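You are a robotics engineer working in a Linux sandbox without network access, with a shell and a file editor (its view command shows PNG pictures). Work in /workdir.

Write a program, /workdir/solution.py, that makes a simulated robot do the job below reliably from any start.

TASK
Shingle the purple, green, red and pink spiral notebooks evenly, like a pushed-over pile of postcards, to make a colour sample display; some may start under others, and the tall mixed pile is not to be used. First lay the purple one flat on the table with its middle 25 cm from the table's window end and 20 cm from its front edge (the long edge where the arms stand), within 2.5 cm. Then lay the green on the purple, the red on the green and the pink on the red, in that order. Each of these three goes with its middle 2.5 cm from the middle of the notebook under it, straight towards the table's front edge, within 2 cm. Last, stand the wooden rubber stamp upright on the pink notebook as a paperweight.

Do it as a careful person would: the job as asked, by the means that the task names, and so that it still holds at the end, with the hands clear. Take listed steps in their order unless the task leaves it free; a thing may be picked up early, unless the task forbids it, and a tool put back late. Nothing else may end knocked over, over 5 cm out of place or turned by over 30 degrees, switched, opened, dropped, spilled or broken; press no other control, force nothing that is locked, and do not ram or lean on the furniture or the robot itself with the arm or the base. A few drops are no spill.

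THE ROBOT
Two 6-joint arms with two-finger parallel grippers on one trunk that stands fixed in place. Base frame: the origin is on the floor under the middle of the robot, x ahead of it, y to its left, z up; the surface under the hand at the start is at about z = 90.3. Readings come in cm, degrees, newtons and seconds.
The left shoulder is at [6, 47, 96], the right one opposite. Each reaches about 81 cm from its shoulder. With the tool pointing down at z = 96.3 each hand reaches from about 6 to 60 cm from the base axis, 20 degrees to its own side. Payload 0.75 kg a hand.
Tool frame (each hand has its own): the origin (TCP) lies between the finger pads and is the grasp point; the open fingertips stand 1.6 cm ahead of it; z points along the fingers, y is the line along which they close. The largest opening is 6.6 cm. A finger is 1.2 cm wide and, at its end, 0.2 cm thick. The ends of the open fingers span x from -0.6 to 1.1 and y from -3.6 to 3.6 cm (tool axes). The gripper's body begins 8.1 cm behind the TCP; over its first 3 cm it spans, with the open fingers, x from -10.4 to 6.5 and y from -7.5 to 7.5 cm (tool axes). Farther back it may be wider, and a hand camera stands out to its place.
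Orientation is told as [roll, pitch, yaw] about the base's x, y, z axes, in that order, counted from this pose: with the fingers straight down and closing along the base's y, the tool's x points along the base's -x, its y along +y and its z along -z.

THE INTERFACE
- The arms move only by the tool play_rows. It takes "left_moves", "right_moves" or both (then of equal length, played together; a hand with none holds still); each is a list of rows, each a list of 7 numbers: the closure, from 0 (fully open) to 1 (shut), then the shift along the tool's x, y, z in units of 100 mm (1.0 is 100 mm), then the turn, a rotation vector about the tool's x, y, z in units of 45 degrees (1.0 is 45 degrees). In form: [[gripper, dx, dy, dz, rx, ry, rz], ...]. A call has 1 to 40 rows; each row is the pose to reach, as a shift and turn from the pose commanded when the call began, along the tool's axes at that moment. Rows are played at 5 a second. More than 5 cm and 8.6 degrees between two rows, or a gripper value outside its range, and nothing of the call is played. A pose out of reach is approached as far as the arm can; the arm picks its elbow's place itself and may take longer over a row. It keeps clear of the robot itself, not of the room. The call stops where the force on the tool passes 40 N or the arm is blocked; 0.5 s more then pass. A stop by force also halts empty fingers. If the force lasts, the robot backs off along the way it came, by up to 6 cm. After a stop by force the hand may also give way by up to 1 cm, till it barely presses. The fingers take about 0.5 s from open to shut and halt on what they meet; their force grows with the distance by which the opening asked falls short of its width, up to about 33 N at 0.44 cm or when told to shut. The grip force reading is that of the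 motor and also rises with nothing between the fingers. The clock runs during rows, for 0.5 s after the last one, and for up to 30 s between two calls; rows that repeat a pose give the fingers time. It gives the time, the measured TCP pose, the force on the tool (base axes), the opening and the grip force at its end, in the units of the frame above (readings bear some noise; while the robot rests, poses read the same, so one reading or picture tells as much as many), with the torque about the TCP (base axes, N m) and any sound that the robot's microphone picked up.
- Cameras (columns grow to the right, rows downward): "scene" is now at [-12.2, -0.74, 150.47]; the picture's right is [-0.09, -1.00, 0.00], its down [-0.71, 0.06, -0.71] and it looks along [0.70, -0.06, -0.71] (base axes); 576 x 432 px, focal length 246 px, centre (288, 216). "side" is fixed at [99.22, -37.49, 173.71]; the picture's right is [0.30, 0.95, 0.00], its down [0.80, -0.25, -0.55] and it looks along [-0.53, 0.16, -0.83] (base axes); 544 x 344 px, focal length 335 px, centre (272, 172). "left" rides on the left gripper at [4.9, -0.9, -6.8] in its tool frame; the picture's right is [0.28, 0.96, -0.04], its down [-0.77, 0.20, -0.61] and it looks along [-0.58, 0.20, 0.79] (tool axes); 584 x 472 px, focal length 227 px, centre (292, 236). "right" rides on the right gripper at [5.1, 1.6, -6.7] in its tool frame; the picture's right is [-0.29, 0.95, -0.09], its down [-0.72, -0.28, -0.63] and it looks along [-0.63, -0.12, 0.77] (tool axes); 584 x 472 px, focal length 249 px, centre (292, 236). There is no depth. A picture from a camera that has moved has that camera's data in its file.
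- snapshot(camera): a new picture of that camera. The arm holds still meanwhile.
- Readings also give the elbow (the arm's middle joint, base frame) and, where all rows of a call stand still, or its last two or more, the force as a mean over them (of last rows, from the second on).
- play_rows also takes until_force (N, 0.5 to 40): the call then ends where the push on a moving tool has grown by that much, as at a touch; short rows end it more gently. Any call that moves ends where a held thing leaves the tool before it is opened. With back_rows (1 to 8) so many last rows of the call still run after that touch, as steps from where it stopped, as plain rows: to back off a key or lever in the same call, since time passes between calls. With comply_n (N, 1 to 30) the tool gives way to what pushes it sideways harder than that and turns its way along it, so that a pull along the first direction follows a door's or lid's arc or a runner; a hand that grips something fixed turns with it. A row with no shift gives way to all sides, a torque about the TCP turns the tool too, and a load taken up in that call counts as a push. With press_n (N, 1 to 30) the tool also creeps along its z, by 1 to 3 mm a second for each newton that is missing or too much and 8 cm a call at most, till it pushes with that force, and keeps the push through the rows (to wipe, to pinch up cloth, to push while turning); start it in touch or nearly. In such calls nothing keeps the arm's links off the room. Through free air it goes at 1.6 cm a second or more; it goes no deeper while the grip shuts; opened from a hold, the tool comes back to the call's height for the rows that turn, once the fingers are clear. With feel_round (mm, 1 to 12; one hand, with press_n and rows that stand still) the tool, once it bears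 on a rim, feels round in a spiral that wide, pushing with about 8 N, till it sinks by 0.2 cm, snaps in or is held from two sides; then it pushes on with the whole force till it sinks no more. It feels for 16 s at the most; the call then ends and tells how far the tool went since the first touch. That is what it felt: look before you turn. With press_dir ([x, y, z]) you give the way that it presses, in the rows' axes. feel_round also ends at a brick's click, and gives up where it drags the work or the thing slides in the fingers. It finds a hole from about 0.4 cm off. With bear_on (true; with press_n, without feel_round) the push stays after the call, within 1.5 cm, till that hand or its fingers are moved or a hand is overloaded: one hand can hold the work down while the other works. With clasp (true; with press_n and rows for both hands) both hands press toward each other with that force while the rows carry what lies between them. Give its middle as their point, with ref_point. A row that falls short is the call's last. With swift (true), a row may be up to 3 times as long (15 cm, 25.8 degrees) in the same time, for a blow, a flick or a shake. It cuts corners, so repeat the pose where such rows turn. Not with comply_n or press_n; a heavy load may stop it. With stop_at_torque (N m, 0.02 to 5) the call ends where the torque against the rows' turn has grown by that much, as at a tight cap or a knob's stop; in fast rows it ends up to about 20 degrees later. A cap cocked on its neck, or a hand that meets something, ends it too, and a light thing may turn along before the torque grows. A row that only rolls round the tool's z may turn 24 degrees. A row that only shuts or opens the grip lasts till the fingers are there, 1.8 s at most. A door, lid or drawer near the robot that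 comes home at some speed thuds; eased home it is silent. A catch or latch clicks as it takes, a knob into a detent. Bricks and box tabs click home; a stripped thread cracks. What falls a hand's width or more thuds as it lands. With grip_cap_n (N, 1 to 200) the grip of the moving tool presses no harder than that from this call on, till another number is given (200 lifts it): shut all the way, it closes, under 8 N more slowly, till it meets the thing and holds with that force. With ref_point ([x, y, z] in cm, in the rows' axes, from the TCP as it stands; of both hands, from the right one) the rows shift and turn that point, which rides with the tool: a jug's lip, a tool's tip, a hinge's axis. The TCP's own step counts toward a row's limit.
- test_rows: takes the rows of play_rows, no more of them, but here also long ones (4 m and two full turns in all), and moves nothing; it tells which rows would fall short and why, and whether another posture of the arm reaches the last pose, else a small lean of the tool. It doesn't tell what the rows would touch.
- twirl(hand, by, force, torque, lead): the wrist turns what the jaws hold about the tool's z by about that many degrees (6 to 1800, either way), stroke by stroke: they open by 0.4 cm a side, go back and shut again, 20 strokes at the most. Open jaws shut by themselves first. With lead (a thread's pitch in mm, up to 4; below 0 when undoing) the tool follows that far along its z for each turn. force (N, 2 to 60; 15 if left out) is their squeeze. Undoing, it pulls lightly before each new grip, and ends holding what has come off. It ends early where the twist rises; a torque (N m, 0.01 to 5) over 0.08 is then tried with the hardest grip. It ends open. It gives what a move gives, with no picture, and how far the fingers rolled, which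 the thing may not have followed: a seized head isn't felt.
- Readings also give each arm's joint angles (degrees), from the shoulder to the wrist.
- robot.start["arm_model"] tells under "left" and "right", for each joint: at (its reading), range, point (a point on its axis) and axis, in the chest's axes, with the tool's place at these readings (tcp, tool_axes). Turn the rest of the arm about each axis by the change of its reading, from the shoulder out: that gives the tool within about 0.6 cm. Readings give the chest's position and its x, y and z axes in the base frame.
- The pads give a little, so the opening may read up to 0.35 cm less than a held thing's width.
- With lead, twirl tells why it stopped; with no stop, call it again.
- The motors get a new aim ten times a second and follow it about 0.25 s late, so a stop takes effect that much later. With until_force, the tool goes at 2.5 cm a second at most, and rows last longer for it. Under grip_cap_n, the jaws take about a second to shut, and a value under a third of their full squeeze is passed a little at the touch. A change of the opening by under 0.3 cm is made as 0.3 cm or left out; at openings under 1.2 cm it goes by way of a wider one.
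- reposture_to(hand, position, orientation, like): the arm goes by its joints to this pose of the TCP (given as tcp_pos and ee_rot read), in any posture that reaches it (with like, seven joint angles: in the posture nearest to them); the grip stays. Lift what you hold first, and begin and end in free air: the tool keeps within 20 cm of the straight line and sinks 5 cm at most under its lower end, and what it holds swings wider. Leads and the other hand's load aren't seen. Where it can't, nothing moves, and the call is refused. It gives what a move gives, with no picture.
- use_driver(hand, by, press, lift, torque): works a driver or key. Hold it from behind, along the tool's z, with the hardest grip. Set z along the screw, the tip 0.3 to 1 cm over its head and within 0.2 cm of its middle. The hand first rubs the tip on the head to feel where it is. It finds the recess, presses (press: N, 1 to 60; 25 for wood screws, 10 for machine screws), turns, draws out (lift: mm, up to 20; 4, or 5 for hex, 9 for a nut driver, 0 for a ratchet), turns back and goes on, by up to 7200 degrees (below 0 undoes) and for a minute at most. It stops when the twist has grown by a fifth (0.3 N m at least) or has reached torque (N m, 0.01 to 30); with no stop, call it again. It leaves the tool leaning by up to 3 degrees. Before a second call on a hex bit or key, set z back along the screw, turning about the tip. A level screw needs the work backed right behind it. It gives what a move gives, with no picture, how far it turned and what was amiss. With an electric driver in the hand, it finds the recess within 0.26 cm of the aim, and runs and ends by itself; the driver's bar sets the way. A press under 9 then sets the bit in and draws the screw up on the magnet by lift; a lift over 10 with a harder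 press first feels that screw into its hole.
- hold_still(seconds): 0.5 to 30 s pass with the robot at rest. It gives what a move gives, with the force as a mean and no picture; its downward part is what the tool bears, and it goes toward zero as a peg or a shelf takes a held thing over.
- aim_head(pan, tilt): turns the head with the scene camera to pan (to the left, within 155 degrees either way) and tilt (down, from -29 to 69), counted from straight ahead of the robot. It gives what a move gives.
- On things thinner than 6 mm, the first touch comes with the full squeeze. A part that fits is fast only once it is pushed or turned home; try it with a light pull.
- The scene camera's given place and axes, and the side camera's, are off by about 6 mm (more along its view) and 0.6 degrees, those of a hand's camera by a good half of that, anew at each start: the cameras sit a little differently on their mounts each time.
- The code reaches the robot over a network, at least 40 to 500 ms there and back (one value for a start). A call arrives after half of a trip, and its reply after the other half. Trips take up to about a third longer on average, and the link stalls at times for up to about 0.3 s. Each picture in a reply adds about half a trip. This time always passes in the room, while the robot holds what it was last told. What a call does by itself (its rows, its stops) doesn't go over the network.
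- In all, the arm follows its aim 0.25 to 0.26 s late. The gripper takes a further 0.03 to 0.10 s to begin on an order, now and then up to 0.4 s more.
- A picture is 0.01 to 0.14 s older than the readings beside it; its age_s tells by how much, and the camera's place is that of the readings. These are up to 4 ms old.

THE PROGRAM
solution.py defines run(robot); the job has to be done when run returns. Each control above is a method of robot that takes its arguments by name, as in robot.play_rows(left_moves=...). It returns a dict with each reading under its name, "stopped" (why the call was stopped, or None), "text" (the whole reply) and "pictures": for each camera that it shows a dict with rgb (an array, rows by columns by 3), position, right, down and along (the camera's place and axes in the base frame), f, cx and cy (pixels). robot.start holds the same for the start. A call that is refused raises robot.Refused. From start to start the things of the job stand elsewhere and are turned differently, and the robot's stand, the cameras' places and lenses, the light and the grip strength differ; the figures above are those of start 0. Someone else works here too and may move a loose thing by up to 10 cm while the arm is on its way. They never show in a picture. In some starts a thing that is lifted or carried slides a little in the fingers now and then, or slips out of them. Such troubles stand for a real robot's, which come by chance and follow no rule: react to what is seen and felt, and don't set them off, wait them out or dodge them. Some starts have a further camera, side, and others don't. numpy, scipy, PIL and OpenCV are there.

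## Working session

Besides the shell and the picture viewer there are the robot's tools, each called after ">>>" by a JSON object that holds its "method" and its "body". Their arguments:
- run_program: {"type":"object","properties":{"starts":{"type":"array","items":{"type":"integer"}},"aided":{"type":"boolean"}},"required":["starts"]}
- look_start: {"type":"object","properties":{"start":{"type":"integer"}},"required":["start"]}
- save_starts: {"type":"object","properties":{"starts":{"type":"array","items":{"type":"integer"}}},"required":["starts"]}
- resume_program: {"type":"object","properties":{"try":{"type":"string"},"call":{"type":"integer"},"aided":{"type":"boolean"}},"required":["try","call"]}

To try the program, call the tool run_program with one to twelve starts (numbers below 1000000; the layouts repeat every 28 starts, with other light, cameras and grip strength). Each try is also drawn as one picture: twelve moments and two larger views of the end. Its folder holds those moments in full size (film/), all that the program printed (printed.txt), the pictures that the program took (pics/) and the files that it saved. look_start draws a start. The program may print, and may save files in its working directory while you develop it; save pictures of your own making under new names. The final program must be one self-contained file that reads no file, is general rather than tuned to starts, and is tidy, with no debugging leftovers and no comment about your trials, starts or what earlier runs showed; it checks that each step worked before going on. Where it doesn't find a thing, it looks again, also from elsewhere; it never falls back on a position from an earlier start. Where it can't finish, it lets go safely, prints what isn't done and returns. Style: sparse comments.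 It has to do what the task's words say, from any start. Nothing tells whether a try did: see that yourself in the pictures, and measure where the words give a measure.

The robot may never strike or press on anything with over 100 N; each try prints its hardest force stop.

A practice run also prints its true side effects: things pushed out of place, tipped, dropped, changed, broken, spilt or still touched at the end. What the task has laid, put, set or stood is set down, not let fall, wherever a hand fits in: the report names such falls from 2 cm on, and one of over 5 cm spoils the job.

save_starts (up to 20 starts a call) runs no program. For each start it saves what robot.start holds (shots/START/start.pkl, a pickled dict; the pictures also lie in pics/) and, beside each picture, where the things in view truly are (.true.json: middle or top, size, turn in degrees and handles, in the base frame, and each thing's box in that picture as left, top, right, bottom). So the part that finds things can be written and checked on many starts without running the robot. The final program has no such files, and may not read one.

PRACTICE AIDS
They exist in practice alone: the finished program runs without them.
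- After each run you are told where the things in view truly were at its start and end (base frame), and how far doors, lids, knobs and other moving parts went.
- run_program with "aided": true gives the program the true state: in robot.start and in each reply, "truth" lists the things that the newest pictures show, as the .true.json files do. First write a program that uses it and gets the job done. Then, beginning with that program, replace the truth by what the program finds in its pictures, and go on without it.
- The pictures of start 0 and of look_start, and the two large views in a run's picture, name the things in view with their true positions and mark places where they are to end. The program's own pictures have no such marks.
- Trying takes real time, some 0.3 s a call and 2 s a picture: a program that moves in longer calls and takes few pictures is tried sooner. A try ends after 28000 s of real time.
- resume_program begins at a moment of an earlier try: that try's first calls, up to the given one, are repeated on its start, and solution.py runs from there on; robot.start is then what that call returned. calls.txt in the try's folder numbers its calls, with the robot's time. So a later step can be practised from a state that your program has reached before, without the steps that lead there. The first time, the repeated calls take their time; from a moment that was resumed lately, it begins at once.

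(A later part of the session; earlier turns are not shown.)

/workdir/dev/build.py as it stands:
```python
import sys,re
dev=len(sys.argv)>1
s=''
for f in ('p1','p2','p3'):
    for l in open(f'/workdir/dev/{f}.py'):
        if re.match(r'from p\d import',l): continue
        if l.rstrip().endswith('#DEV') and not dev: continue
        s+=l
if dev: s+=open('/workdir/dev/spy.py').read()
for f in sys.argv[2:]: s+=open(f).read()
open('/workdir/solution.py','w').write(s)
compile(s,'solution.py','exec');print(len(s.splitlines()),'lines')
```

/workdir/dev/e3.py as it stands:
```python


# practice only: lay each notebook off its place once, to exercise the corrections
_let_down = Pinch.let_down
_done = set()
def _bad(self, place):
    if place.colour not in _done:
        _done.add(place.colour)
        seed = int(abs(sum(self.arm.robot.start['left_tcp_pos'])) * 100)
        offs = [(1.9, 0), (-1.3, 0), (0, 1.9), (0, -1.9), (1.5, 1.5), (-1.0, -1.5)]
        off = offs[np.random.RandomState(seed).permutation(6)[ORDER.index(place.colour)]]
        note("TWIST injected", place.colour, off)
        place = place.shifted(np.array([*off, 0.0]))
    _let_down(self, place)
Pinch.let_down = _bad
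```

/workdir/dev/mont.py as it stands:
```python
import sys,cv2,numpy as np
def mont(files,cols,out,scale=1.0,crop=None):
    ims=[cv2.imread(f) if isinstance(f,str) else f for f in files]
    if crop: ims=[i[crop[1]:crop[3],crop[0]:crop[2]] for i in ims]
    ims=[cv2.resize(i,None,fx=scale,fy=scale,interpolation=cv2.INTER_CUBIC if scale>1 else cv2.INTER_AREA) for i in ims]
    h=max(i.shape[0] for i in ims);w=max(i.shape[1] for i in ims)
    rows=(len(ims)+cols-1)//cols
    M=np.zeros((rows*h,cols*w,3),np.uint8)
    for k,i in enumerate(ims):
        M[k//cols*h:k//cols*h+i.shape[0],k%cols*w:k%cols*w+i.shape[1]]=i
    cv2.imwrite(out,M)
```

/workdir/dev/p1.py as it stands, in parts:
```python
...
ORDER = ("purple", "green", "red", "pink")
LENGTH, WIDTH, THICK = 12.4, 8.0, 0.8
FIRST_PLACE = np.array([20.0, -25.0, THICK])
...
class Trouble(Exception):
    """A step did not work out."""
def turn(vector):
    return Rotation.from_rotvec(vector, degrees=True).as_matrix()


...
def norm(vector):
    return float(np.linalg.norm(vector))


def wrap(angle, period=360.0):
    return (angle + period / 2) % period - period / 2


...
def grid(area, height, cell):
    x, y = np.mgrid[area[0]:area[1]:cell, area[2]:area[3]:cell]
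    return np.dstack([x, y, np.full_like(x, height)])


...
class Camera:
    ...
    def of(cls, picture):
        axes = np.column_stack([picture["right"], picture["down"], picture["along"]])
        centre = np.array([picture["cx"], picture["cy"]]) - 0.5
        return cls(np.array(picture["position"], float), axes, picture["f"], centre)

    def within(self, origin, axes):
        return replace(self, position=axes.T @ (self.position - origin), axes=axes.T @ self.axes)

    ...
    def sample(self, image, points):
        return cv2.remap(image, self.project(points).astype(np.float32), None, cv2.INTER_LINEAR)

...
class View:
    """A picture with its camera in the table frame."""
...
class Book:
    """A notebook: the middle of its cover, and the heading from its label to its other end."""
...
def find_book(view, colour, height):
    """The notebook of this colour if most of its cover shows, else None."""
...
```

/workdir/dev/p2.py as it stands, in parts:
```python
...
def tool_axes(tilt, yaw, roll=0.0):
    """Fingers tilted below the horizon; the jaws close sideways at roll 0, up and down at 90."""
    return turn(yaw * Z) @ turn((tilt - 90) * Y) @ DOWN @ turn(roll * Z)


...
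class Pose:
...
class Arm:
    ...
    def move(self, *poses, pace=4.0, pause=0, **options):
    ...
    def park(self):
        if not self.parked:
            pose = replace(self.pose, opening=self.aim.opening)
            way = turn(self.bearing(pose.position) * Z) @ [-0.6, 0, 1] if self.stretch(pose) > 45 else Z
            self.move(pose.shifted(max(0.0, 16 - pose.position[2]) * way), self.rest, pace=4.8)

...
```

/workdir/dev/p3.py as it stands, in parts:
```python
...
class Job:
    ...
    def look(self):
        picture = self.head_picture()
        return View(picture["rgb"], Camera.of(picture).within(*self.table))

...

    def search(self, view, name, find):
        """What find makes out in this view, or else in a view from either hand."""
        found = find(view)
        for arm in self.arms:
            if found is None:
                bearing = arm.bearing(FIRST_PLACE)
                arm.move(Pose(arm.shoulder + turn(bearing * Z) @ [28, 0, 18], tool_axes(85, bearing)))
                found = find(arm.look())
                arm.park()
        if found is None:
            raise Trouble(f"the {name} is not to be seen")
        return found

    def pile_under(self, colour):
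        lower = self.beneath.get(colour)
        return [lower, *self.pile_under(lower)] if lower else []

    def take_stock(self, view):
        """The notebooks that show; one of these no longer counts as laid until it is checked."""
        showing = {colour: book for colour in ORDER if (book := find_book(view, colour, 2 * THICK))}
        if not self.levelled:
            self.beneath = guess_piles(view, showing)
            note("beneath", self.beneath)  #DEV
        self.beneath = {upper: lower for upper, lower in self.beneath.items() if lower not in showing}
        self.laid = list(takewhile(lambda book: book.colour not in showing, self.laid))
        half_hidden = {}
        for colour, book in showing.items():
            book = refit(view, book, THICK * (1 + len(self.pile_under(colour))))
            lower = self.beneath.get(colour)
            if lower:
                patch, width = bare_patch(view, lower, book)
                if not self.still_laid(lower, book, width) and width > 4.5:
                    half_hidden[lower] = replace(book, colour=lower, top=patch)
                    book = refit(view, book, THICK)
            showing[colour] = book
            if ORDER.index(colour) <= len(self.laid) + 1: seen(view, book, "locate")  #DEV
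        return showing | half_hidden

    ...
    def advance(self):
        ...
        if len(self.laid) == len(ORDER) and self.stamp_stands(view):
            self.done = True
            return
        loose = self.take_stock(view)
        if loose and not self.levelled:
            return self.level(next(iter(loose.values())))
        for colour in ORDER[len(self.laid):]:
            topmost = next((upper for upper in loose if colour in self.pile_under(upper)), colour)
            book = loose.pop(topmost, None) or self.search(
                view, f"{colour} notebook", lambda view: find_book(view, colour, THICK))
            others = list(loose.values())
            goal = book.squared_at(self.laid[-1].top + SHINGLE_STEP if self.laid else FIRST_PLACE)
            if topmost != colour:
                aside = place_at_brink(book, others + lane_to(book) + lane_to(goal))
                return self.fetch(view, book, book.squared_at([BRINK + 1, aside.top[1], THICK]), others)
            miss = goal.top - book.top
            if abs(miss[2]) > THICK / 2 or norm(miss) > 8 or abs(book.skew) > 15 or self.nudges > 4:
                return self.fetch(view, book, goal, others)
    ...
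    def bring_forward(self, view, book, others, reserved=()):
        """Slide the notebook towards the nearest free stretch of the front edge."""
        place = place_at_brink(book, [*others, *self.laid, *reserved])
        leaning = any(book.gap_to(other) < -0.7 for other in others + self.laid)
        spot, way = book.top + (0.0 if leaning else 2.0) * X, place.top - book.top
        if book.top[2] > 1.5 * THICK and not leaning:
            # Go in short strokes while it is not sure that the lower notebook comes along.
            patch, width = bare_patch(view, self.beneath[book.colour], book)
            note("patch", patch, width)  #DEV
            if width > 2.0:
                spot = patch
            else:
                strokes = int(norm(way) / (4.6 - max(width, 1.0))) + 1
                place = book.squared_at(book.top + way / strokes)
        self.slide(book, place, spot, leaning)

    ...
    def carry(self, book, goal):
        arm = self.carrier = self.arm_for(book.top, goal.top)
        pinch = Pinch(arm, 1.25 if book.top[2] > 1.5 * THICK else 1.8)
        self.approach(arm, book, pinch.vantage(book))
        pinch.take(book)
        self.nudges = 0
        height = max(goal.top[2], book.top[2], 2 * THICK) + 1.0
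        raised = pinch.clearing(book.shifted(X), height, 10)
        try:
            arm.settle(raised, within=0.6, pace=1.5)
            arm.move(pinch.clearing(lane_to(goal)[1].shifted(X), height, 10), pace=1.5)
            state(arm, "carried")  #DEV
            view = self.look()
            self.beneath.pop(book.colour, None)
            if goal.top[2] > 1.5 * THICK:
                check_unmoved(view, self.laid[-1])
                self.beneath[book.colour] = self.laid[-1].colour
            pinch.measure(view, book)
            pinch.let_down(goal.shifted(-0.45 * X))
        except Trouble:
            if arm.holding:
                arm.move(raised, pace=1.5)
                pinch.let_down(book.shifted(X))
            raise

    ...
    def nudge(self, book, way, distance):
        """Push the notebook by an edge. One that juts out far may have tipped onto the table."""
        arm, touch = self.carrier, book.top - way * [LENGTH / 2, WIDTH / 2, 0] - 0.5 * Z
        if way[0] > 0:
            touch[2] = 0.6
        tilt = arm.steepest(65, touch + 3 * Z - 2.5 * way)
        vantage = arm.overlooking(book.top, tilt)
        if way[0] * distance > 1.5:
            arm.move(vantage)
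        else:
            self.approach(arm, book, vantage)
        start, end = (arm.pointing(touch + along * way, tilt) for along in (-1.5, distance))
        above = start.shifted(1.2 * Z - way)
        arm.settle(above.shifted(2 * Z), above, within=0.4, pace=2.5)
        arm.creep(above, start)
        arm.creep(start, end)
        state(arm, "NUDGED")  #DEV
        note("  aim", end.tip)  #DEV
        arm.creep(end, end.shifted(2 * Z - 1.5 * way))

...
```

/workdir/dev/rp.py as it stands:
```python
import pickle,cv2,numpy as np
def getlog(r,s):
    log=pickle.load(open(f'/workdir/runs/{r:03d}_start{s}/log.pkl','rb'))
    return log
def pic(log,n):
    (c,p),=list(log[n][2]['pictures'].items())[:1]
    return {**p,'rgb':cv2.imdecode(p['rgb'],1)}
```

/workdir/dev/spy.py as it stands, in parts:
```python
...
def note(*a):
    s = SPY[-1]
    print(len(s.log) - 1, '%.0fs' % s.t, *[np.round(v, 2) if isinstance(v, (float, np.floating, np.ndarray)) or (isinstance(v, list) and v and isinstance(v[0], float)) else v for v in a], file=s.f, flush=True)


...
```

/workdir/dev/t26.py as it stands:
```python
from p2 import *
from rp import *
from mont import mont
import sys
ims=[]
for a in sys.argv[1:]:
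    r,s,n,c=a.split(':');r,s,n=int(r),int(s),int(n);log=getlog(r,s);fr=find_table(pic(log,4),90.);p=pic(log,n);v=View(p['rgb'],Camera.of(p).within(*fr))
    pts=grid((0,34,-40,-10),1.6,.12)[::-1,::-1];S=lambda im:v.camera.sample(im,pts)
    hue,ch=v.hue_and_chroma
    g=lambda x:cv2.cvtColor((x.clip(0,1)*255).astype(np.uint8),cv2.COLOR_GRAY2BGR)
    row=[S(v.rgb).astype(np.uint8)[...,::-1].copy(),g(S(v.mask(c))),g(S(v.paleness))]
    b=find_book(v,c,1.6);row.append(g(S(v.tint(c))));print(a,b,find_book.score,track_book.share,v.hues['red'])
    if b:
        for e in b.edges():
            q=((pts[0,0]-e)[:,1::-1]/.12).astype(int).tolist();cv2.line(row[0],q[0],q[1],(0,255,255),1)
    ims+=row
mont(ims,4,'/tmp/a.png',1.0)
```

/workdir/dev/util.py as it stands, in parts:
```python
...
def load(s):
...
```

```bash
cd /workdir/dev && python3 - <<'E'
s=open('p3.py').read()
old=s[s.index('    def search(self'):s.index('    def pile_under')]
new='''    def views(self, first):
        """This view, then a fresh one, then one from either hand."""
        yield first
        yield self.look()
        for arm in self.arms:
            bearing = arm.bearing(FIRST_PLACE)
            arm.move(Pose(arm.shoulder + turn(bearing * Z) @ [28, 0, 18], tool_axes(85, bearing)))
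            view = arm.look()
            arm.park()
            yield view

    def search(self, first, name, find):
        for view in self.views(first):
            found = find(view)
            if found is not None:
                return found
            note("SEARCH LOST", name)  #DEV
        raise Trouble(f"the {name} is not to be seen")

'''
s=s.replace(old,new)
s=s.replace('''        return [lower, *self.pile_under(lower)] if lower else []
''','''        return [lower, *self.pile_under(lower)] if lower else []

    def locate(self, view, colour):
        return find_book(view, colour, THICK * (1 + len(self.pile_under(colour))))
''')
s=s.replace("(book := find_book(view, colour, 2 * THICK))","(book := self.locate(view, colour))")
s=s.replace('''self.search(
                view, f"{colour} notebook", lambda view: find_book(view, colour, THICK))''','''self.search(
                view, f"{colour} notebook", lambda view: self.locate(view, colour))''')
s=s.replace("(4.6 - max(width, 1.0))","(4.2 - max(width, 1.0))")
s=s.replace('''        arm, touch = self.carrier, book.top - way * [LENGTH / 2, WIDTH / 2, 0] - 0.5 * Z
''','''        arm = self.carrier
        # Leaning fingers that draw towards the shoulder meet the edge before their tips do.
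        lead = 1.3 if way @ (book.top - arm.shoulder) < 0 else 0.2
        touch = book.top - way * [LENGTH / 2 + lead, WIDTH / 2 + lead, 0] - 0.5 * Z
''')
open('p3.py','w').write(s)
E
python3 build.py dev e3.py
```

```text
1216 lines
```

>>> {"method": "run_program", "body": {"starts": [32,37,48,53], "aided": true}}

```text
start 32: the program ran to its end; ended at 438 s after 349 calls; force stops 0; side effects: none; picture: runs/017_start32/film.png
truly, at the start (base frame, cm): spiral notebook middle [41.2, -25.7, 92.0], turned -94.0 degrees; packing table window end top [58.2, -13.8, 90.9], turned -94.0 degrees; spiral notebook middle [42.7, -25.8, 91.2], turned -94.0 degrees; spiral notebook middle [43.2, 1.2, 92.0], turned -94.0 degrees; spiral notebook middle [44.8, 1.4, 91.2], turned -94.0 degrees; rubber stamp middle [67.7, -21.7, 94.8], turned -32.0 degrees; notebook cover middle [41.2, -25.6, 92.4], turned to -0.0 degrees (shut 0.0, open 185.0); notebook cover middle [43.3, 1.4, 92.4], turned to -0.0 degrees (shut 0.0, open 185.0); notebook cover middle [42.7, -25.7, 91.6], turned to -0.0 degrees (shut 0.0, open 185.0); notebook cover middle [44.8, 1.2, 91.6], turned to -0.0 degrees (shut 0.0, open 185.0); tape reel middle [43.4, -59.3, 98.2], turned to 0.1 degrees (shut 0.0, open 360.0); tape dispenser middle [41.4, -59.1, 95.5], turned -95.0 degrees; wire nippers middle [62.3, -52.5, 91.4], turned -77.0 degrees; nipper handle middle [61.9, -56.7, 91.4], turned to -0.0 degrees (shut 0.0, open 16.0); notebook cover middle [64.1, -63.7, 95.6], turned to -0.0 degrees (shut 0.0, open 185.0); spiral notebook middle [64.1, -63.6, 95.2], turned -88.0 degrees
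truly, at the end (base frame, cm): spiral notebook middle [50.4, -14.1, 91.2], turned -92.0 degrees; packing table window end top [58.2, -13.8, 90.9], turned -94.0 degrees; spiral notebook middle [47.7, -13.8, 92.0], turned -84.0 degrees; spiral notebook middle [45.0, -12.4, 92.8], turned -92.0 degrees; spiral notebook middle [42.2, -11.4, 93.6], turned -89.0 degrees; rubber stamp middle [44.6, -11.6, 98.0], turned -11.0 degrees; tape end middle [38.0, -58.8, 101.4], its own corners [[33.8, -57.3, 99.7], [33.6, -59.7, 99.7], [42.2, -60.4, 103.4], [42.4, -58.0, 103.4]], 100% lying open; tape reel middle [43.4, -59.3, 98.2], turned to 0.1 degrees (shut 0.0, open 360.0); tape dispenser middle [41.4, -59.1, 95.5], turned -95.0 degrees; wire nippers middle [62.3, -52.5, 91.4], turned -77.0 degrees; notebook cover middle [42.2, -11.6, 94.0], turned to -0.0 degrees (shut 0.0, open 185.0); nipper handle middle [61.9, -56.7, 91.4], turned to -0.0 degrees (shut 0.0, open 16.0); notebook cover middle [45.0, -12.2, 93.2], turned to -0.0 degrees (shut 0.0, open 185.0); notebook cover middle [47.7, -13.6, 92.4], turned to -0.0 degrees (shut 0.0, open 185.0); notebook cover middle [50.4, -14.0, 91.6], turned to -0.0 degrees (shut 0.0, open 185.0); notebook cover middle [64.1, -63.7, 95.6], turned to -0.0 degrees (shut 0.0, open 185.0)
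truly, parts that move: notebook cover turns from 0 (shut) to 185 (open) degrees: -0 at the start, -0 to -0 on the way, -0 at the end; notebook cover turns from 0 (shut) to 185 (open) degrees: -0 at the start, -0 to -0 on the way, -0 at the end; notebook cover turns from 0 (shut) to 185 (open) degrees: -0 at the start, -0 to -0 on the way, -0 at the end; notebook cover turns from 0 (shut) to 185 (open) degrees: -0 at the start, -0 to -0 on the way, -0 at the end; tape reel turns from 0 (shut) to 360 (open) degrees: 0.1 at the start, 0.1 to 0.1 on the way, 0.1 at the end; nipper handle turns from 0 (shut) to 16 (open) degrees: -0 at the start, -0 to -0 on the way, -0 at the end; notebook cover turns from 0 (shut) to 185 (open) degrees: -0 at the start, -0 to -0 on the way, -0 at the end; notebook cover turns from 0 (shut) to 185 (open) degrees: -0 at the start, -0 to -0 on the way, -0 at the end
Done.

start 37: the program ran to its end; ended at 538 s after 348 calls; force stops 0; side effects: none; picture: runs/017_start37/film.png
truly, at the start (base frame, cm): spiral notebook middle [35.2, -26.1, 90.2], turned -91.0 degrees; packing table window end top [51.4, -13.2, 89.0], turned -91.0 degrees; spiral notebook middle [36.7, -26.1, 89.4], turned -91.0 degrees; spiral notebook middle [35.8, 0.9, 90.2], turned -91.0 degrees; spiral notebook middle [37.3, 1.2, 89.4], turned -91.0 degrees; rubber stamp middle [54.2, -12.8, 92.9], turned -141.0 degrees; notebook cover middle [35.8, 1.1, 90.6], turned to -0.0 degrees (shut 0.0, open 185.0); notebook cover middle [37.3, 1.1, 89.8], turned to -0.0 degrees (shut 0.0, open 185.0); notebook cover middle [35.2, -25.9, 90.6], turned to -0.0 degrees (shut 0.0, open 185.0); notebook cover middle [36.7, -25.9, 89.8], turned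 to -0.0 degrees (shut 0.0, open 185.0); tape end middle [33.7, -59.3, 99.6], its own corners [[29.4, -58.0, 97.9], [29.3, -60.4, 97.9], [38.0, -60.6, 101.6], [38.1, -58.2, 101.6]], 100% lying open; tape reel middle [39.1, -59.4, 96.4], turned to 0.1 degrees (shut 0.0, open 360.0); wire nippers middle [55.5, -45.9, 89.5], turned -78.0 degrees; tape dispenser middle [37.1, -59.4, 93.6], turned -92.0 degrees; nipper handle middle [55.0, -50.0, 89.5], turned to -0.0 degrees (shut 0.0, open 16.0); ink pad middle [68.6, -2.9, 89.8], turned -124.0 degrees
truly, at the end (base frame, cm): spiral notebook middle [43.7, -12.8, 89.4], turned -92.0 degrees; packing table window end top [51.4, -13.2, 89.0], turned -91.0 degrees; spiral notebook middle [41.9, -12.6, 90.2], turned -83.0 degrees; spiral notebook middle [39.6, -12.4, 91.0], turned -95.0 degrees; spiral notebook middle [35.5, -12.1, 91.7], turned -88.0 degrees; rubber stamp middle [54.5, -12.8, 92.9], turned -139.0 degrees; tape end middle [33.7, -59.3, 99.6], its own corners [[29.4, -58.0, 97.9], [29.3, -60.4, 97.9], [38.0, -60.6, 101.6], [38.1, -58.2, 101.6]], 100% lying open; tape reel middle [39.1, -59.4, 96.4], turned to 0.1 degrees (shut 0.0, open 360.0); tape dispenser middle [37.1, -59.4, 93.6], turned -92.0 degrees; wire nippers middle [55.5, -45.9, 89.5], turned -78.0 degrees; nipper handle middle [55.0, -50.0, 89.5], turned to -0.0 degrees (shut 0.0, open 16.0); notebook cover middle [35.6, -12.3, 92.1], turned to -0.0 degrees (shut 0.0, open 185.0); notebook cover middle [39.6, -12.3, 91.4], turned to -0.0 degrees (shut 0.0, open 185.0); notebook cover middle [41.8, -12.4, 90.6], turned to -0.0 degrees (shut 0.0, open 185.0); notebook cover middle [43.7, -12.7, 89.8], turned to -0.0 degrees (shut 0.0, open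 185.0); notebook cover middle [60.1, -62.8, 93.7], turned to -0.0 degrees (shut 0.0, open 185.0)
truly, parts that move: notebook cover turns from 0 (shut) to 185 (open) degrees: -0 at the start, -0 to -0 on the way, -0 at the end; notebook cover turns from 0 (shut) to 185 (open) degrees: -0 at the start, -0 to -0 on the way, -0 at the end; notebook cover turns from 0 (shut) to 185 (open) degrees: -0 at the start, -0 to -0 on the way, -0 at the end; notebook cover turns from 0 (shut) to 185 (open) degrees: -0 at the start, -0 to -0 on the way, -0 at the end; tape reel turns from 0 (shut) to 360 (open) degrees: 0.1 at the start, 0.1 to 0.1 on the way, 0.1 at the end; nipper handle turns from 0 (shut) to 16 (open) degrees: -0 at the start, -0 to -0 on the way, -0 at the end; notebook cover turns from 0 (shut) to 185 (open) degrees: -0 at the start, -0 to -0 on the way, -0 at the end; notebook cover turns from 0 (shut) to 185 (open) degrees: -0 at the start, -0 to -0 on the way, -0 at the end
Setback: the red notebook is not where it was
Setback: the red notebook is not where it was
Setback: the red notebook is not where it was
Setback: the red notebook is not where it was
Setback: the red notebook is not where it was
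Setback: the red notebook is not where it was
Setback: the red notebook is not where it was
Setback: the red notebook is not where it was
Setback: the red notebook is not where it was
Setback: the red notebook is not where it was
Not done: laying the green notebook, laying the red notebook, laying the pink notebook, standing the stamp on top.

start 48: the program ran to its end; ended at 451 s after 337 calls; force stops 0; side effects: none; picture: runs/017_start48/film.png
truly, at the start (base frame, cm): spiral notebook middle [39.2, -16.2, 90.2], turned -97.0 degrees; packing table window end top [56.7, -5.0, 89.1], turned -97.0 degrees; spiral notebook middle [40.7, -16.4, 89.4], turned -97.0 degrees; spiral notebook middle [42.5, 10.6, 90.2], turned -97.0 degrees; spiral notebook middle [44.0, 10.8, 89.4], turned -97.0 degrees; rubber stamp middle [60.8, -12.8, 93.0], turned -157.0 degrees; notebook cover middle [42.5, 10.8, 90.6], turned to -0.0 degrees (shut 0.0, open 185.0); notebook cover middle [44.0, 10.6, 89.8], turned to -0.0 degrees (shut 0.0, open 185.0); notebook cover middle [39.3, -16.0, 90.6], turned to -0.0 degrees (shut 0.0, open 185.0); notebook cover middle [40.7, -16.2, 89.8], turned to -0.0 degrees (shut 0.0, open 185.0); tape end middle [34.5, -49.1, 99.6], its own corners [[30.3, -47.4, 97.9], [30.0, -49.8, 97.9], [38.6, -50.8, 101.6], [38.9, -48.5, 101.6]], 100% lying open; tape reel middle [39.9, -49.8, 96.4], turned to 0.1 degrees (shut 0.0, open 360.0); tape dispenser middle [37.9, -49.5, 93.7], turned -97.0 degrees; nipper handle middle [62.0, -43.8, 89.6], turned to -0.0 degrees (shut 0.0, open 16.0); wire nippers middle [66.0, -42.5, 89.6], turned -142.0 degrees; notebook cover middle [60.4, -55.2, 93.8], turned to -0.0 degrees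 (shut 0.0, open 185.0)
truly, at the end (base frame, cm): spiral notebook middle [48.4, -4.4, 89.4], turned -96.0 degrees; packing table window end top [56.7, -5.0, 89.1], turned -97.0 degrees; spiral notebook middle [45.7, -4.2, 90.2], turned -97.0 degrees; spiral notebook middle [43.6, -3.6, 91.0], turned -104.0 degrees; spiral notebook middle [41.5, -3.1, 91.8], turned -99.0 degrees; rubber stamp middle [43.1, -3.9, 96.2], turned -139.0 degrees; tape end middle [34.5, -49.1, 99.6], its own corners [[30.3, -47.4, 97.9], [30.0, -49.8, 97.9], [38.6, -50.8, 101.6], [38.9, -48.5, 101.6]], 100% lying open; tape reel middle [39.9, -49.8, 96.4], turned to 0.1 degrees (shut 0.0, open 360.0); tape dispenser middle [37.9, -49.5, 93.7], turned -97.0 degrees; wrapping film sheet middle [33.8, -73.1, 89.1], its own corners [[23.9, -54.5, 89.1], [18.4, -87.4, 89.1], [43.6, -91.7, 89.1], [49.2, -58.7, 89.1]], 100% lying open; wrapping film sheet middle [33.8, -73.2, 89.1], its own corners [[23.8, -54.7, 89.1], [18.6, -87.7, 89.1], [43.9, -91.7, 89.1], [49.1, -58.7, 89.1]], 100% lying open; wrapping film sheet middle [33.9, -73.4, 89.1], its own corners [[23.8, -55.0, 89.1], [18.7, -88.0, 89.1], [44.1, -91.9, 89.1], [49.1, -58.9, 89.1]], 100% lying open; notebook cover middle [57.8, -61.5, 94.6], turned to -0.0 degrees (shut 0.0, open 185.0); notebook cover middle [60.4, -55.2, 93.8], turned to -0.0 degrees (shut 0.0, open 185.0); spiral notebook middle [60.4, -55.0, 93.4], turned -91.0 degrees; spiral notebook middle [57.8, -61.6, 94.2], turned -69.0 degrees
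truly, parts that move: notebook cover turns from 0 (shut) to 185 (open) degrees: -0 at the start, -0 to -0 on the way, -0 at the end; notebook cover turns from 0 (shut) to 185 (open) degrees: -0 at the start, -0 to -0 on the way, -0 at the end; notebook cover turns from 0 (shut) to 185 (open) degrees: -0 at the start, -0 to -0 on the way, -0 at the end; notebook cover turns from 0 (shut) to 185 (open) degrees: -0 at the start, -0 to -0 on the way, -0 at the end; tape reel turns from 0 (shut) to 360 (open) degrees: 0.1 at the start, 0.1 to 0.1 on the way, 0.1 at the end; nipper handle turns from 0 (shut) to 16 (open) degrees: -0 at the start, -0 to -0 on the way, -0 at the end; notebook cover turns from 0 (shut) to 185 (open) degrees: -0 at the start, -0 to -0 on the way, -0 at the end; notebook cover turns from 0 (shut) to 185 (open) degrees: -0 at the start, -0 to -0 on the way, -0 at the end
Done.

start 53: the program ran to its end; ended at 486 s after 338 calls; force stops 0; side effects: none; picture: runs/017_start53/film.png
truly, at the start (base frame, cm): spiral notebook middle [34.3, -11.6, 91.8], turned -89.0 degrees; packing table window end top [50.1, 1.8, 90.7], turned -89.0 degrees; spiral notebook middle [35.8, -11.5, 91.0], turned -89.0 degrees; spiral notebook middle [33.9, 15.4, 91.8], turned -89.0 degrees; spiral notebook middle [35.4, 15.8, 91.0], turned -89.0 degrees; rubber stamp middle [55.2, -20.3, 94.6], turned -160.0 degrees; notebook cover middle [33.9, 15.6, 92.2], turned to -0.0 degrees (shut 0.0, open 185.0); notebook cover middle [35.4, 15.6, 91.4], turned to -0.0 degrees (shut 0.0, open 185.0); notebook cover middle [34.3, -11.4, 92.2], turned to -0.0 degrees (shut 0.0, open 185.0); notebook cover middle [35.8, -11.4, 91.4], turned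 to -0.0 degrees (shut 0.0, open 185.0); tape end middle [34.0, -44.8, 101.3], its own corners [[29.7, -43.7, 99.6], [29.7, -46.1, 99.6], [38.3, -46.0, 103.2], [38.3, -43.6, 103.2]], 100% lying open; tape reel middle [39.4, -44.8, 98.0], turned to 0.1 degrees (shut 0.0, open 360.0); tape dispenser middle [37.4, -44.8, 95.3], turned -90.0 degrees; ink pad middle [65.8, 13.6, 91.5], turned -107.0 degrees; nipper handle middle [51.8, -36.9, 91.2], turned to -0.0 degrees (shut 0.0, open 16.0); wire nippers middle [55.3, -34.6, 91.2], turned -127.0 degrees
truly, at the end (base frame, cm): spiral notebook middle [42.1, 1.4, 91.0], turned -89.0 degrees; packing table window end top [50.1, 1.8, 90.7], turned -89.0 degrees; spiral notebook middle [40.2, 1.2, 91.8], turned -84.0 degrees; spiral notebook middle [37.7, 1.5, 92.6], turned -94.0 degrees; spiral notebook middle [35.7, 2.2, 93.4], turned -95.0 degrees; rubber stamp middle [36.6, 1.2, 97.8], turned -131.0 degrees; tape end middle [34.0, -44.8, 101.3], its own corners [[29.7, -43.7, 99.6], [29.7, -46.1, 99.6], [38.3, -46.0, 103.2], [38.3, -43.6, 103.2]], 100% lying open; tape reel middle [39.4, -44.8, 98.0], turned to 0.1 degrees (shut 0.0, open 360.0); tape dispenser middle [37.4, -44.8, 95.3], turned -90.0 degrees; nipper handle middle [51.8, -36.9, 91.2], turned to -0.0 degrees (shut 0.0, open 16.0); wire nippers middle [55.3, -34.6, 91.2], turned -127.0 degrees; wrapping film sheet middle [36.5, -68.7, 90.8], its own corners [[24.2, -51.6, 90.8], [23.2, -85.0, 90.8], [48.8, -85.8, 90.8], [49.8, -52.4, 90.8]], 100% lying open; wrapping film sheet middle [36.6, -68.8, 90.7], its own corners [[24.2, -51.8, 90.7], [23.4, -85.2, 90.7], [49.0, -85.8, 90.7], [49.8, -52.4, 90.7]], 100% lying open; wrapping film sheet middle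 [36.7, -69.0, 90.7], its own corners [[24.2, -52.1, 90.7], [23.6, -85.5, 90.7], [49.2, -85.9, 90.7], [49.8, -52.5, 90.7]], 100% lying open; notebook cover middle [58.7, -53.9, 96.2], turned to -0.0 degrees (shut 0.0, open 185.0); notebook cover middle [60.5, -47.4, 95.4], turned to -0.0 degrees (shut 0.0, open 185.0)
truly, parts that move: notebook cover turns from 0 (shut) to 185 (open) degrees: -0 at the start, -0 to -0 on the way, -0 at the end; notebook cover turns from 0 (shut) to 185 (open) degrees: -0 at the start, -0 to -0 on the way, -0 at the end; notebook cover turns from 0 (shut) to 185 (open) degrees: -0 at the start, -0 to -0 on the way, -0 at the end; notebook cover turns from 0 (shut) to 185 (open) degrees: -0 at the start, -0 to -0 on the way, -0 at the end; tape reel turns from 0 (shut) to 360 (open) degrees: 0.1 at the start, 0.1 to 0.1 on the way, 0.1 at the end; nipper handle turns from 0 (shut) to 16 (open) degrees: -0 at the start, -0 to -0 on the way, -0 at the end; notebook cover turns from 0 (shut) to 185 (open) degrees: -0 at the start, -0 to -0 on the way, -0 at the end; notebook cover turns from 0 (shut) to 185 (open) degrees: -0 at the start, -0 to -0 on the way, -0 at the end
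Done.
```

```bash
cd /workdir/dev && cat > nd.sh <<'E'
#!/bin/bash
# nudges: miss before > after
for s in "${@:2}"; do echo -n "$s: "; python3 - $1 $s <<'P'
import sys,re
last={};pend=None;out=[]
for l in open(f'/workdir/runs/{int(sys.argv[1]):03d}_start{sys.argv[2]}/notes.txt'):
    m=re.match(r'\d+ \d+s miss (\w+) \[(.*?)\] (\S+)',l)
    if m:
        v='(%.1f %.1f y%.0f)'%(*map(float,m[2].split()[:2]),float(m[3]))
        if pend and pend[0]==m[1]: out.append(pend[0][:2]+pend[1]+'>'+v);pend=None
        cur=(m[1],v)
    if 'NUDGED' in l: pend=cur
print(*out)
P
done
E
chmod +x nd.sh; python3 fin.py 17; ./nd.sh 17 32 37 48 53; awk '$1>=245 && $1<=292' /workdir/runs/017_start37/notes.txt | grep -vE "bias|mount" | tr -s ' ' | cut -c1-140
```

```text
17 32 (0.2 -0.9 y2 t0) (-0.2 0.1 y10 t0) (-0.3 1.2 y2 t0) (-0.4 0.8 y5 t0) stamp [ 2.4 -0.   4.4] 0
17 37 (0.3 0.2 y-1 t0) (0.7 0.2 y8 t0) (0.2 0.1 y-4 t0) (-1.6 0.2 y3 t0) stamp [19.  -0.3  1.2] 0
17 48 (-0.3 -0.4 y1 t0) (-0.2 -0.1 y0 t0) (0.3 0.3 y-7 t0) (0.4 0.2 y-2 t0) stamp [ 1.7 -0.6  4.4] 0
17 53 (-0.0 -0.3 y0 t0) (0.6 -0.2 y5 t0) (0.0 0.3 y-5 t0) (0.5 0.7 y-6 t0) stamp [ 0.9 -1.   4.4] 0
[0.01, 0.16, 0.86] [0.53, 0.48, 4.76]
32: gr(0.5 2.2 y3)>(-0.2 2.2 y2) gr(-0.2 2.2 y2)>(0.4 -0.1 y11) re(-1.3 -1.3 y0)>(0.2 -1.2 y2) pi(0.2 -1.7 y3)>(-0.0 -0.3 y5)
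37: gr(-0.2 2.1 y1)>(0.6 -0.1 y11) gr(0.6 -0.1 y11)>(-0.5 -0.1 y9) re(1.4 1.8 y2)>(-0.1 1.9 y1) re(-0.1 1.9 y1)>(-0.4 -0.3 y-2)
48: gr(-1.6 -1.9 y-0)>(-1.6 0.1 y1) gr(-1.6 0.1 y1)>(0.2 0.2 y0) re(1.1 -0.5 y-3)>(-0.4 -0.3 y-6) pi(-0.4 1.6 y-3)>(-0.5 0.1 y-2)
53: gr(-0.1 2.2 y-1)>(0.4 0.0 y8) gr(0.4 0.0 y8)>(-0.4 0.2 y6) re(-0.2 -2.3 y-3)>(-0.1 -0.3 y-5) pi(0.8 -0.4 y-4)>(-0.6 -0.2 y-5)
254 380s NUDGED right tip [ 15.78 -28.45 1.91] F [-10.8 -11.2 1.4] open 0.0
254 380s aim [ 15.69 -28.44 1.9 ]
262 388s truth s[ 16.2 -24.5 2. ] y-4 t0
262 388s strip green 0.4 1.27
262 388s locate red [ 16.01 -24.24 2.4 ] 357.54 [1. 1. 1. 1. 1. 0.9 1. 1. ] err [-0.18 0.22 0. ] 1.27
262 388s locate pink [ 7.51 -11.37 0.8 ] 179.39 [1. 1. 1. 1.] err [-0.08 -0.22 -0. ] 0.11
262 388s miss red [-0.43 -0.3 0. ] -2.46
265 394s align right pink [ 0.01 0.18 -0.2 0.31 -0.36 -0.6 ] [1. 1. 1. 1.]
268 400s pressed right tip [ 9.83 -10.79 0.56] F [-0.8 1.6 6.1] open 0.0
269 400s track pink [ 7.46 -11.37 0.8 ] 179.53 [1. 1. 0.35 0.75] err [-0.13 -0.22 -0. ] 0.26
270 403s dragged right tip [ 5.87 -10.92 0.57] F [11.6 13.8 10.2] open 0.0
273 407s truth s[ 3. -11.8 0.4] y-1 t0
273 407s strip green 0.0 1.28
273 407s locate red [ 16. -24.24 2.4 ] 357.41 [1. 1. 1. 1. 1. 0.9 1. 1. ] err [-0.18 0.22 0. ] 1.14
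273 407s locate pink [ 3.07 -11.98 0.8 ] 359.8 [1. 1. 1. 1.] err [ 0.07 -0.22 -0. ] 0.53
273 407s miss red [-0.42 -0.29 0. ] -2.59
276 414s align right pink [ 0.27 -0.21 0.17 -0.14 -0.06 -0.31] [1. 1. 1. 1.]
282 422s under right tip [ -0.78 -11.93 1.14] F [-3. 18.7 -8.5] open 4.99
283 424s shut right tip [ -1.23 -12.17 2.68] F [ 1.4 2.6 -2.5] open 0.7
285 428s carried right tip [ -0.52 -24.04 6.97] F [-0.9 14.2 -6.6] open 0.7
286 428s truth s[ 3.8 -23.7 6.5] y0 t10
286 428s unmoved red [ 15.64 -24.2 2.4 ] 357.13 [0.95 0.75 0. 0.8 1. 0.1 0. 0. ] err [-0.55 0.27 0. ] 0.85
286 428s held pink [ 3.99 -23.94 6.66] 361.32 [1. 1. 0.7 1. ] err [ 0.23 -0.21 -0.24] 1.05
286 428s resid right [0.17 0.11 0. ] 1.51
286 428s TWIST injected pink (-1.3, 0)
292 435s down right tip [ 7.42 -24.32 7.77] F [0.8 3.4 5.7] open 0.7
```

```bash
cd /workdir/dev && awk '$1>=293 && $1<=306' /workdir/runs/017_start37/notes.txt | grep -vE "bias|mount" | tr -s ' ' | cut -c1-140; python3 t26.py 17:37:297:red 17:37:273:green
```

```text
297 447s truth s[ 12.1 -24.3 2.7] y3 t0
297 447s strip green 0.0 7.4
297 447s locate red [ 9.82 -26.21 2.4 ] 93.61 [1. 0.2 0. 0.8 1. 0. 0. 0. ] err [-2.26 -1.96 -0.7 ] -89.66
297 447s patch [ -4.77 -41.59 1.6 ] 0.0
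300 452s align right red [-0.84 -1.86 1.7 0.94 0.62 0.83] [1. 0. 0. 0.7 1. 0. 0. 0. ]
300 452s TROUBLE the red notebook is not where it was
303 457s locate red [ 9.8 -26.21 2.4 ] 93.31 [1. 0.2 0. 0.8 1. 0. 0. 0. ] err [-2.28 -1.95 -0.7 ] -89.96
303 457s patch [ -4.79 -41.59 1.6 ] 0.0
305 461s align right red [-0.85 -1.78 1.55 1.12 0.48 0.7 ] [1. 0. 0. 0.7 1. 0. 0. 0. ]
305 461s TROUBLE the red notebook is not where it was
17:37:297:red Book(colour='red', top=array([ 10.31033189, -26.11544414,   1.6       ]), heading=np.float64(93.3582973701619), labelled=True, slope=0.0) 0.6122355 [1.   0.2  0.   0.8  1.   0.   0.   0.15] (np.float32(330.52115), 373)
17:37:273:green None 0 [1.   0.2  0.   0.8  1.   0.   0.   0.15] (342, 373)
```

View /tmp/a.png

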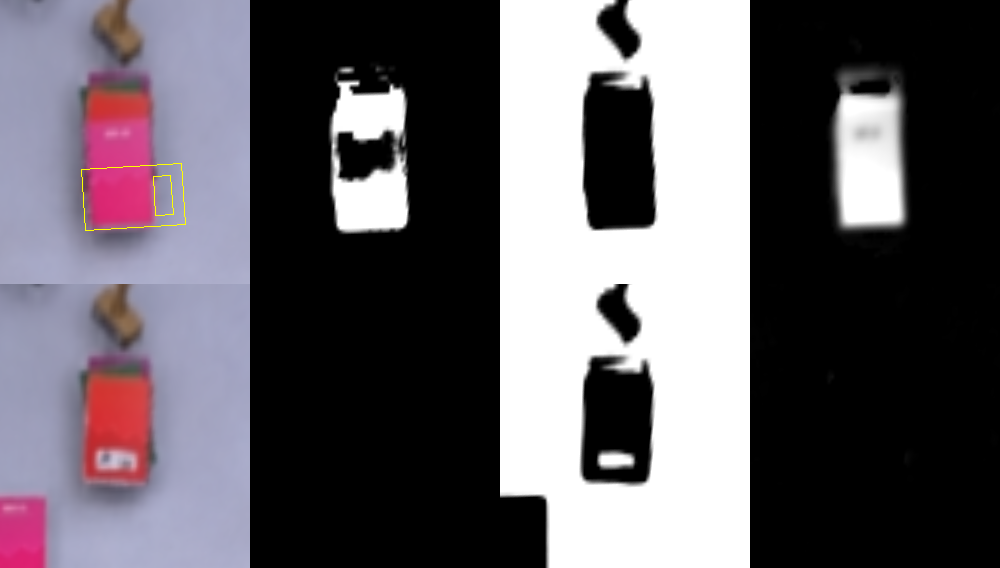

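```bash
cd /workdir/dev && cat > t31.py <<'E'
from p2 import *
from rp import *
import glob,re,sys,collections,pickle
from multiprocessing import Pool
np.set_printoptions(precision=0,suppress=True,linewidth=220)
def one(d):
    r,s=map(int,re.findall(r'\d+',d));log=getlog(r,s);out={};fr=None
    for l in open(d+'/notes.txt'):
        m=re.match(r'\d+ \d+s table \[(.*?)\] \[(.*?)\]',l)
        if m: fr=np.array(m[1].split(),float),turn(np.array(m[2].split(),float))
        m=re.match(r'(\d+) \d+s (locate)( LOST)? (\w+) \[(.*?)\] (\S+) \[(.*?)\] err \[(.*?)\] (\S+)',l)
        if m and fr and m[4] not in out and 'scene' in log[int(m[1])][2]['pictures']:
            top,err=np.array(m[5].split(),float),np.array(m[8].split(),float)
            if norm(err)>1: continue
            p=pic(log,int(m[1]));v=View(p['rgb'],Camera.of(p).within(*fr));b=Book(m[4],top,float(m[6]),True)
            c=[np.median(v.camera.sample(v.rgb,b.top+grid(a,0.,.2)@turn(b.skew*Z).T).reshape(-1,3),0) for a in((2,4,-3,3),(-2,-1,-3,3))]
            out[m[4]]=np.array(c),v.white
    return s,out
R=dict(x for x in Pool(4).map(one,sorted(glob.glob('/workdir/runs/0*'))[4:]) if len(x[1])==4)
pickle.dump(R,open('/tmp/hues.pkl','wb'));print(len(R))
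for e in(0,.5,.75,1):
    H={c:np.array([cv2.cvtColor((o[c][0]/o[c][1]**e)[None].astype(np.float32),cv2.COLOR_RGB2HSV)[0,:,0] for o in R.values()]) for c in ORDER}
    H['red']=wrap(H['red'])+360
    print(e,*[f"{c} {H[c].min(0)}{H[c].max(0)} sd{H[c].std(0).mean():.1f}" for c in ORDER],'gap',np.sort(H['red'].min(1)-H['pink'].max(1))[:4],'pp',np.sort(H['pink'].min(1)-H['purple'].max(1))[:3])
print(np.sort(H['pink'].max(1)),np.sort(H['red'].min(1)))
E
python3 t31.py
```

```text
26
0 purple [283. 261.][321. 293.] sd9.4 green [137. 134.][160. 153.] sd5.3 red [342. 341.][360. 358.] sd4.8 pink [304. 310.][333. 335.] sd8.2 gap [21. 21. 21. 23.] pp [-2.  1.  4.]
0.5 purple [302. 272.][324. 294.] sd6.3 green [136. 133.][152. 147.] sd3.7 red [344. 343.][361. 359.] sd4.2 pink [309. 315.][336. 338.] sd6.7 gap [19. 20. 20. 21.] pp [-2.  3.  4.]
0.75 purple [306. 276.][328. 296.] sd5.2 green [136. 133.][149. 146.] sd3.3 red [345. 344.][362. 360.] sd4.0 pink [310. 316.][337. 339.] sd6.3 gap [19. 19. 20. 20.] pp [-3.  4.  4.]
1 purple [308. 278.][330. 298.] sd4.9 green [133. 131.][148. 145.] sd3.3 red [346. 345.][362. 360.] sd3.9 pink [312. 318.][339. 341.] sd6.0 gap [18. 19. 19. 19.] pp [-3.  3.  4.]
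[318. 320. 321. 325. 325. 326. 327. 328. 328. 329. 329. 330. 332. 332. 332. 333. 333. 334. 334. 335. 335. 335. 337. 337. 340. 341.] [345. 347. 347. 349. 349. 349. 350. 350. 351. 351. 351. 352. 353. 353. 354. 354. 354. 355. 355. 355. 356. 357. 357. 358. 360. 360.]
```

```bash
cd /workdir/dev && cat > q.py <<'E'
from p1 import *
import pickle
np.set_printoptions(precision=2,suppress=True,linewidth=220)
R=pickle.load(open('/tmp/hues.pkl','rb'))
H={c:np.array([cv2.cvtColor((o[c][0]/o[c][1])[None].astype(np.float32),cv2.COLOR_RGB2HSV)[0] for o in R.values()]) for c in ORDER}
h={c:H[c][...,0] for c in H};h['red']=wrap(h['red'])+360
A=np.c_[h['purple'].min(1),h['purple'].max(1),h['pink'].min(1),h['pink'].max(1),h['red'].min(1)]
print(A.mean(0),A.std(0));print(np.corrcoef(A.T))
for n,d in(('mag-violet',A[:,1]-A[:,0]),('pink-violet',A[:,2]-A[:,0]),('red-pink',A[:,4]-A[:,3])): print(n,d.min(),d.mean(),d.std())
for c in H: ch=H[c][...,1]*H[c][...,2];print(c,'chroma',ch.min(0),ch.mean(0),'value',H[c][...,2].min(0),H[c][...,2].max(0))
E
python3 q.py; grep -h beneath /workdir/runs/01[3-7]*/notes.txt | cut -d' ' -f4- | sort | uniq -c
```

```text
[289.52 321.99 328.54 330.63 352.68] [4.72 5.08 6.33 5.7  3.8 ]
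[[1.   0.82 0.74 0.76 0.88]
 [0.82 1.   0.91 0.92 0.88]
 [0.74 0.91 1.   0.99 0.86]
 [0.76 0.92 0.99 1.   0.9 ]
 [0.88 0.88 0.86 0.9  1.  ]]
mag-violet 28.088165 32.470024 2.9321032
pink-violet 25.803833 39.021378 4.2324266
red-pink 17.867828 22.05669 2.7838154
purple chroma [0.41 0.25] [0.63 0.39] value [0.99 0.71] [1.3  0.92]
green chroma [0.31 0.41] [0.49 0.57] value [0.75 0.78] [0.92 1.06]
red chroma [0.63 0.69] [0.99 0.98] value [1.03 1.01] [1.51 1.44]
pink chroma [0.54 0.61] [0.9  1.04] value [1.03 1.03] [1.59 1.69]
     25 {'purple': 'green', 'red': 'pink'}
```

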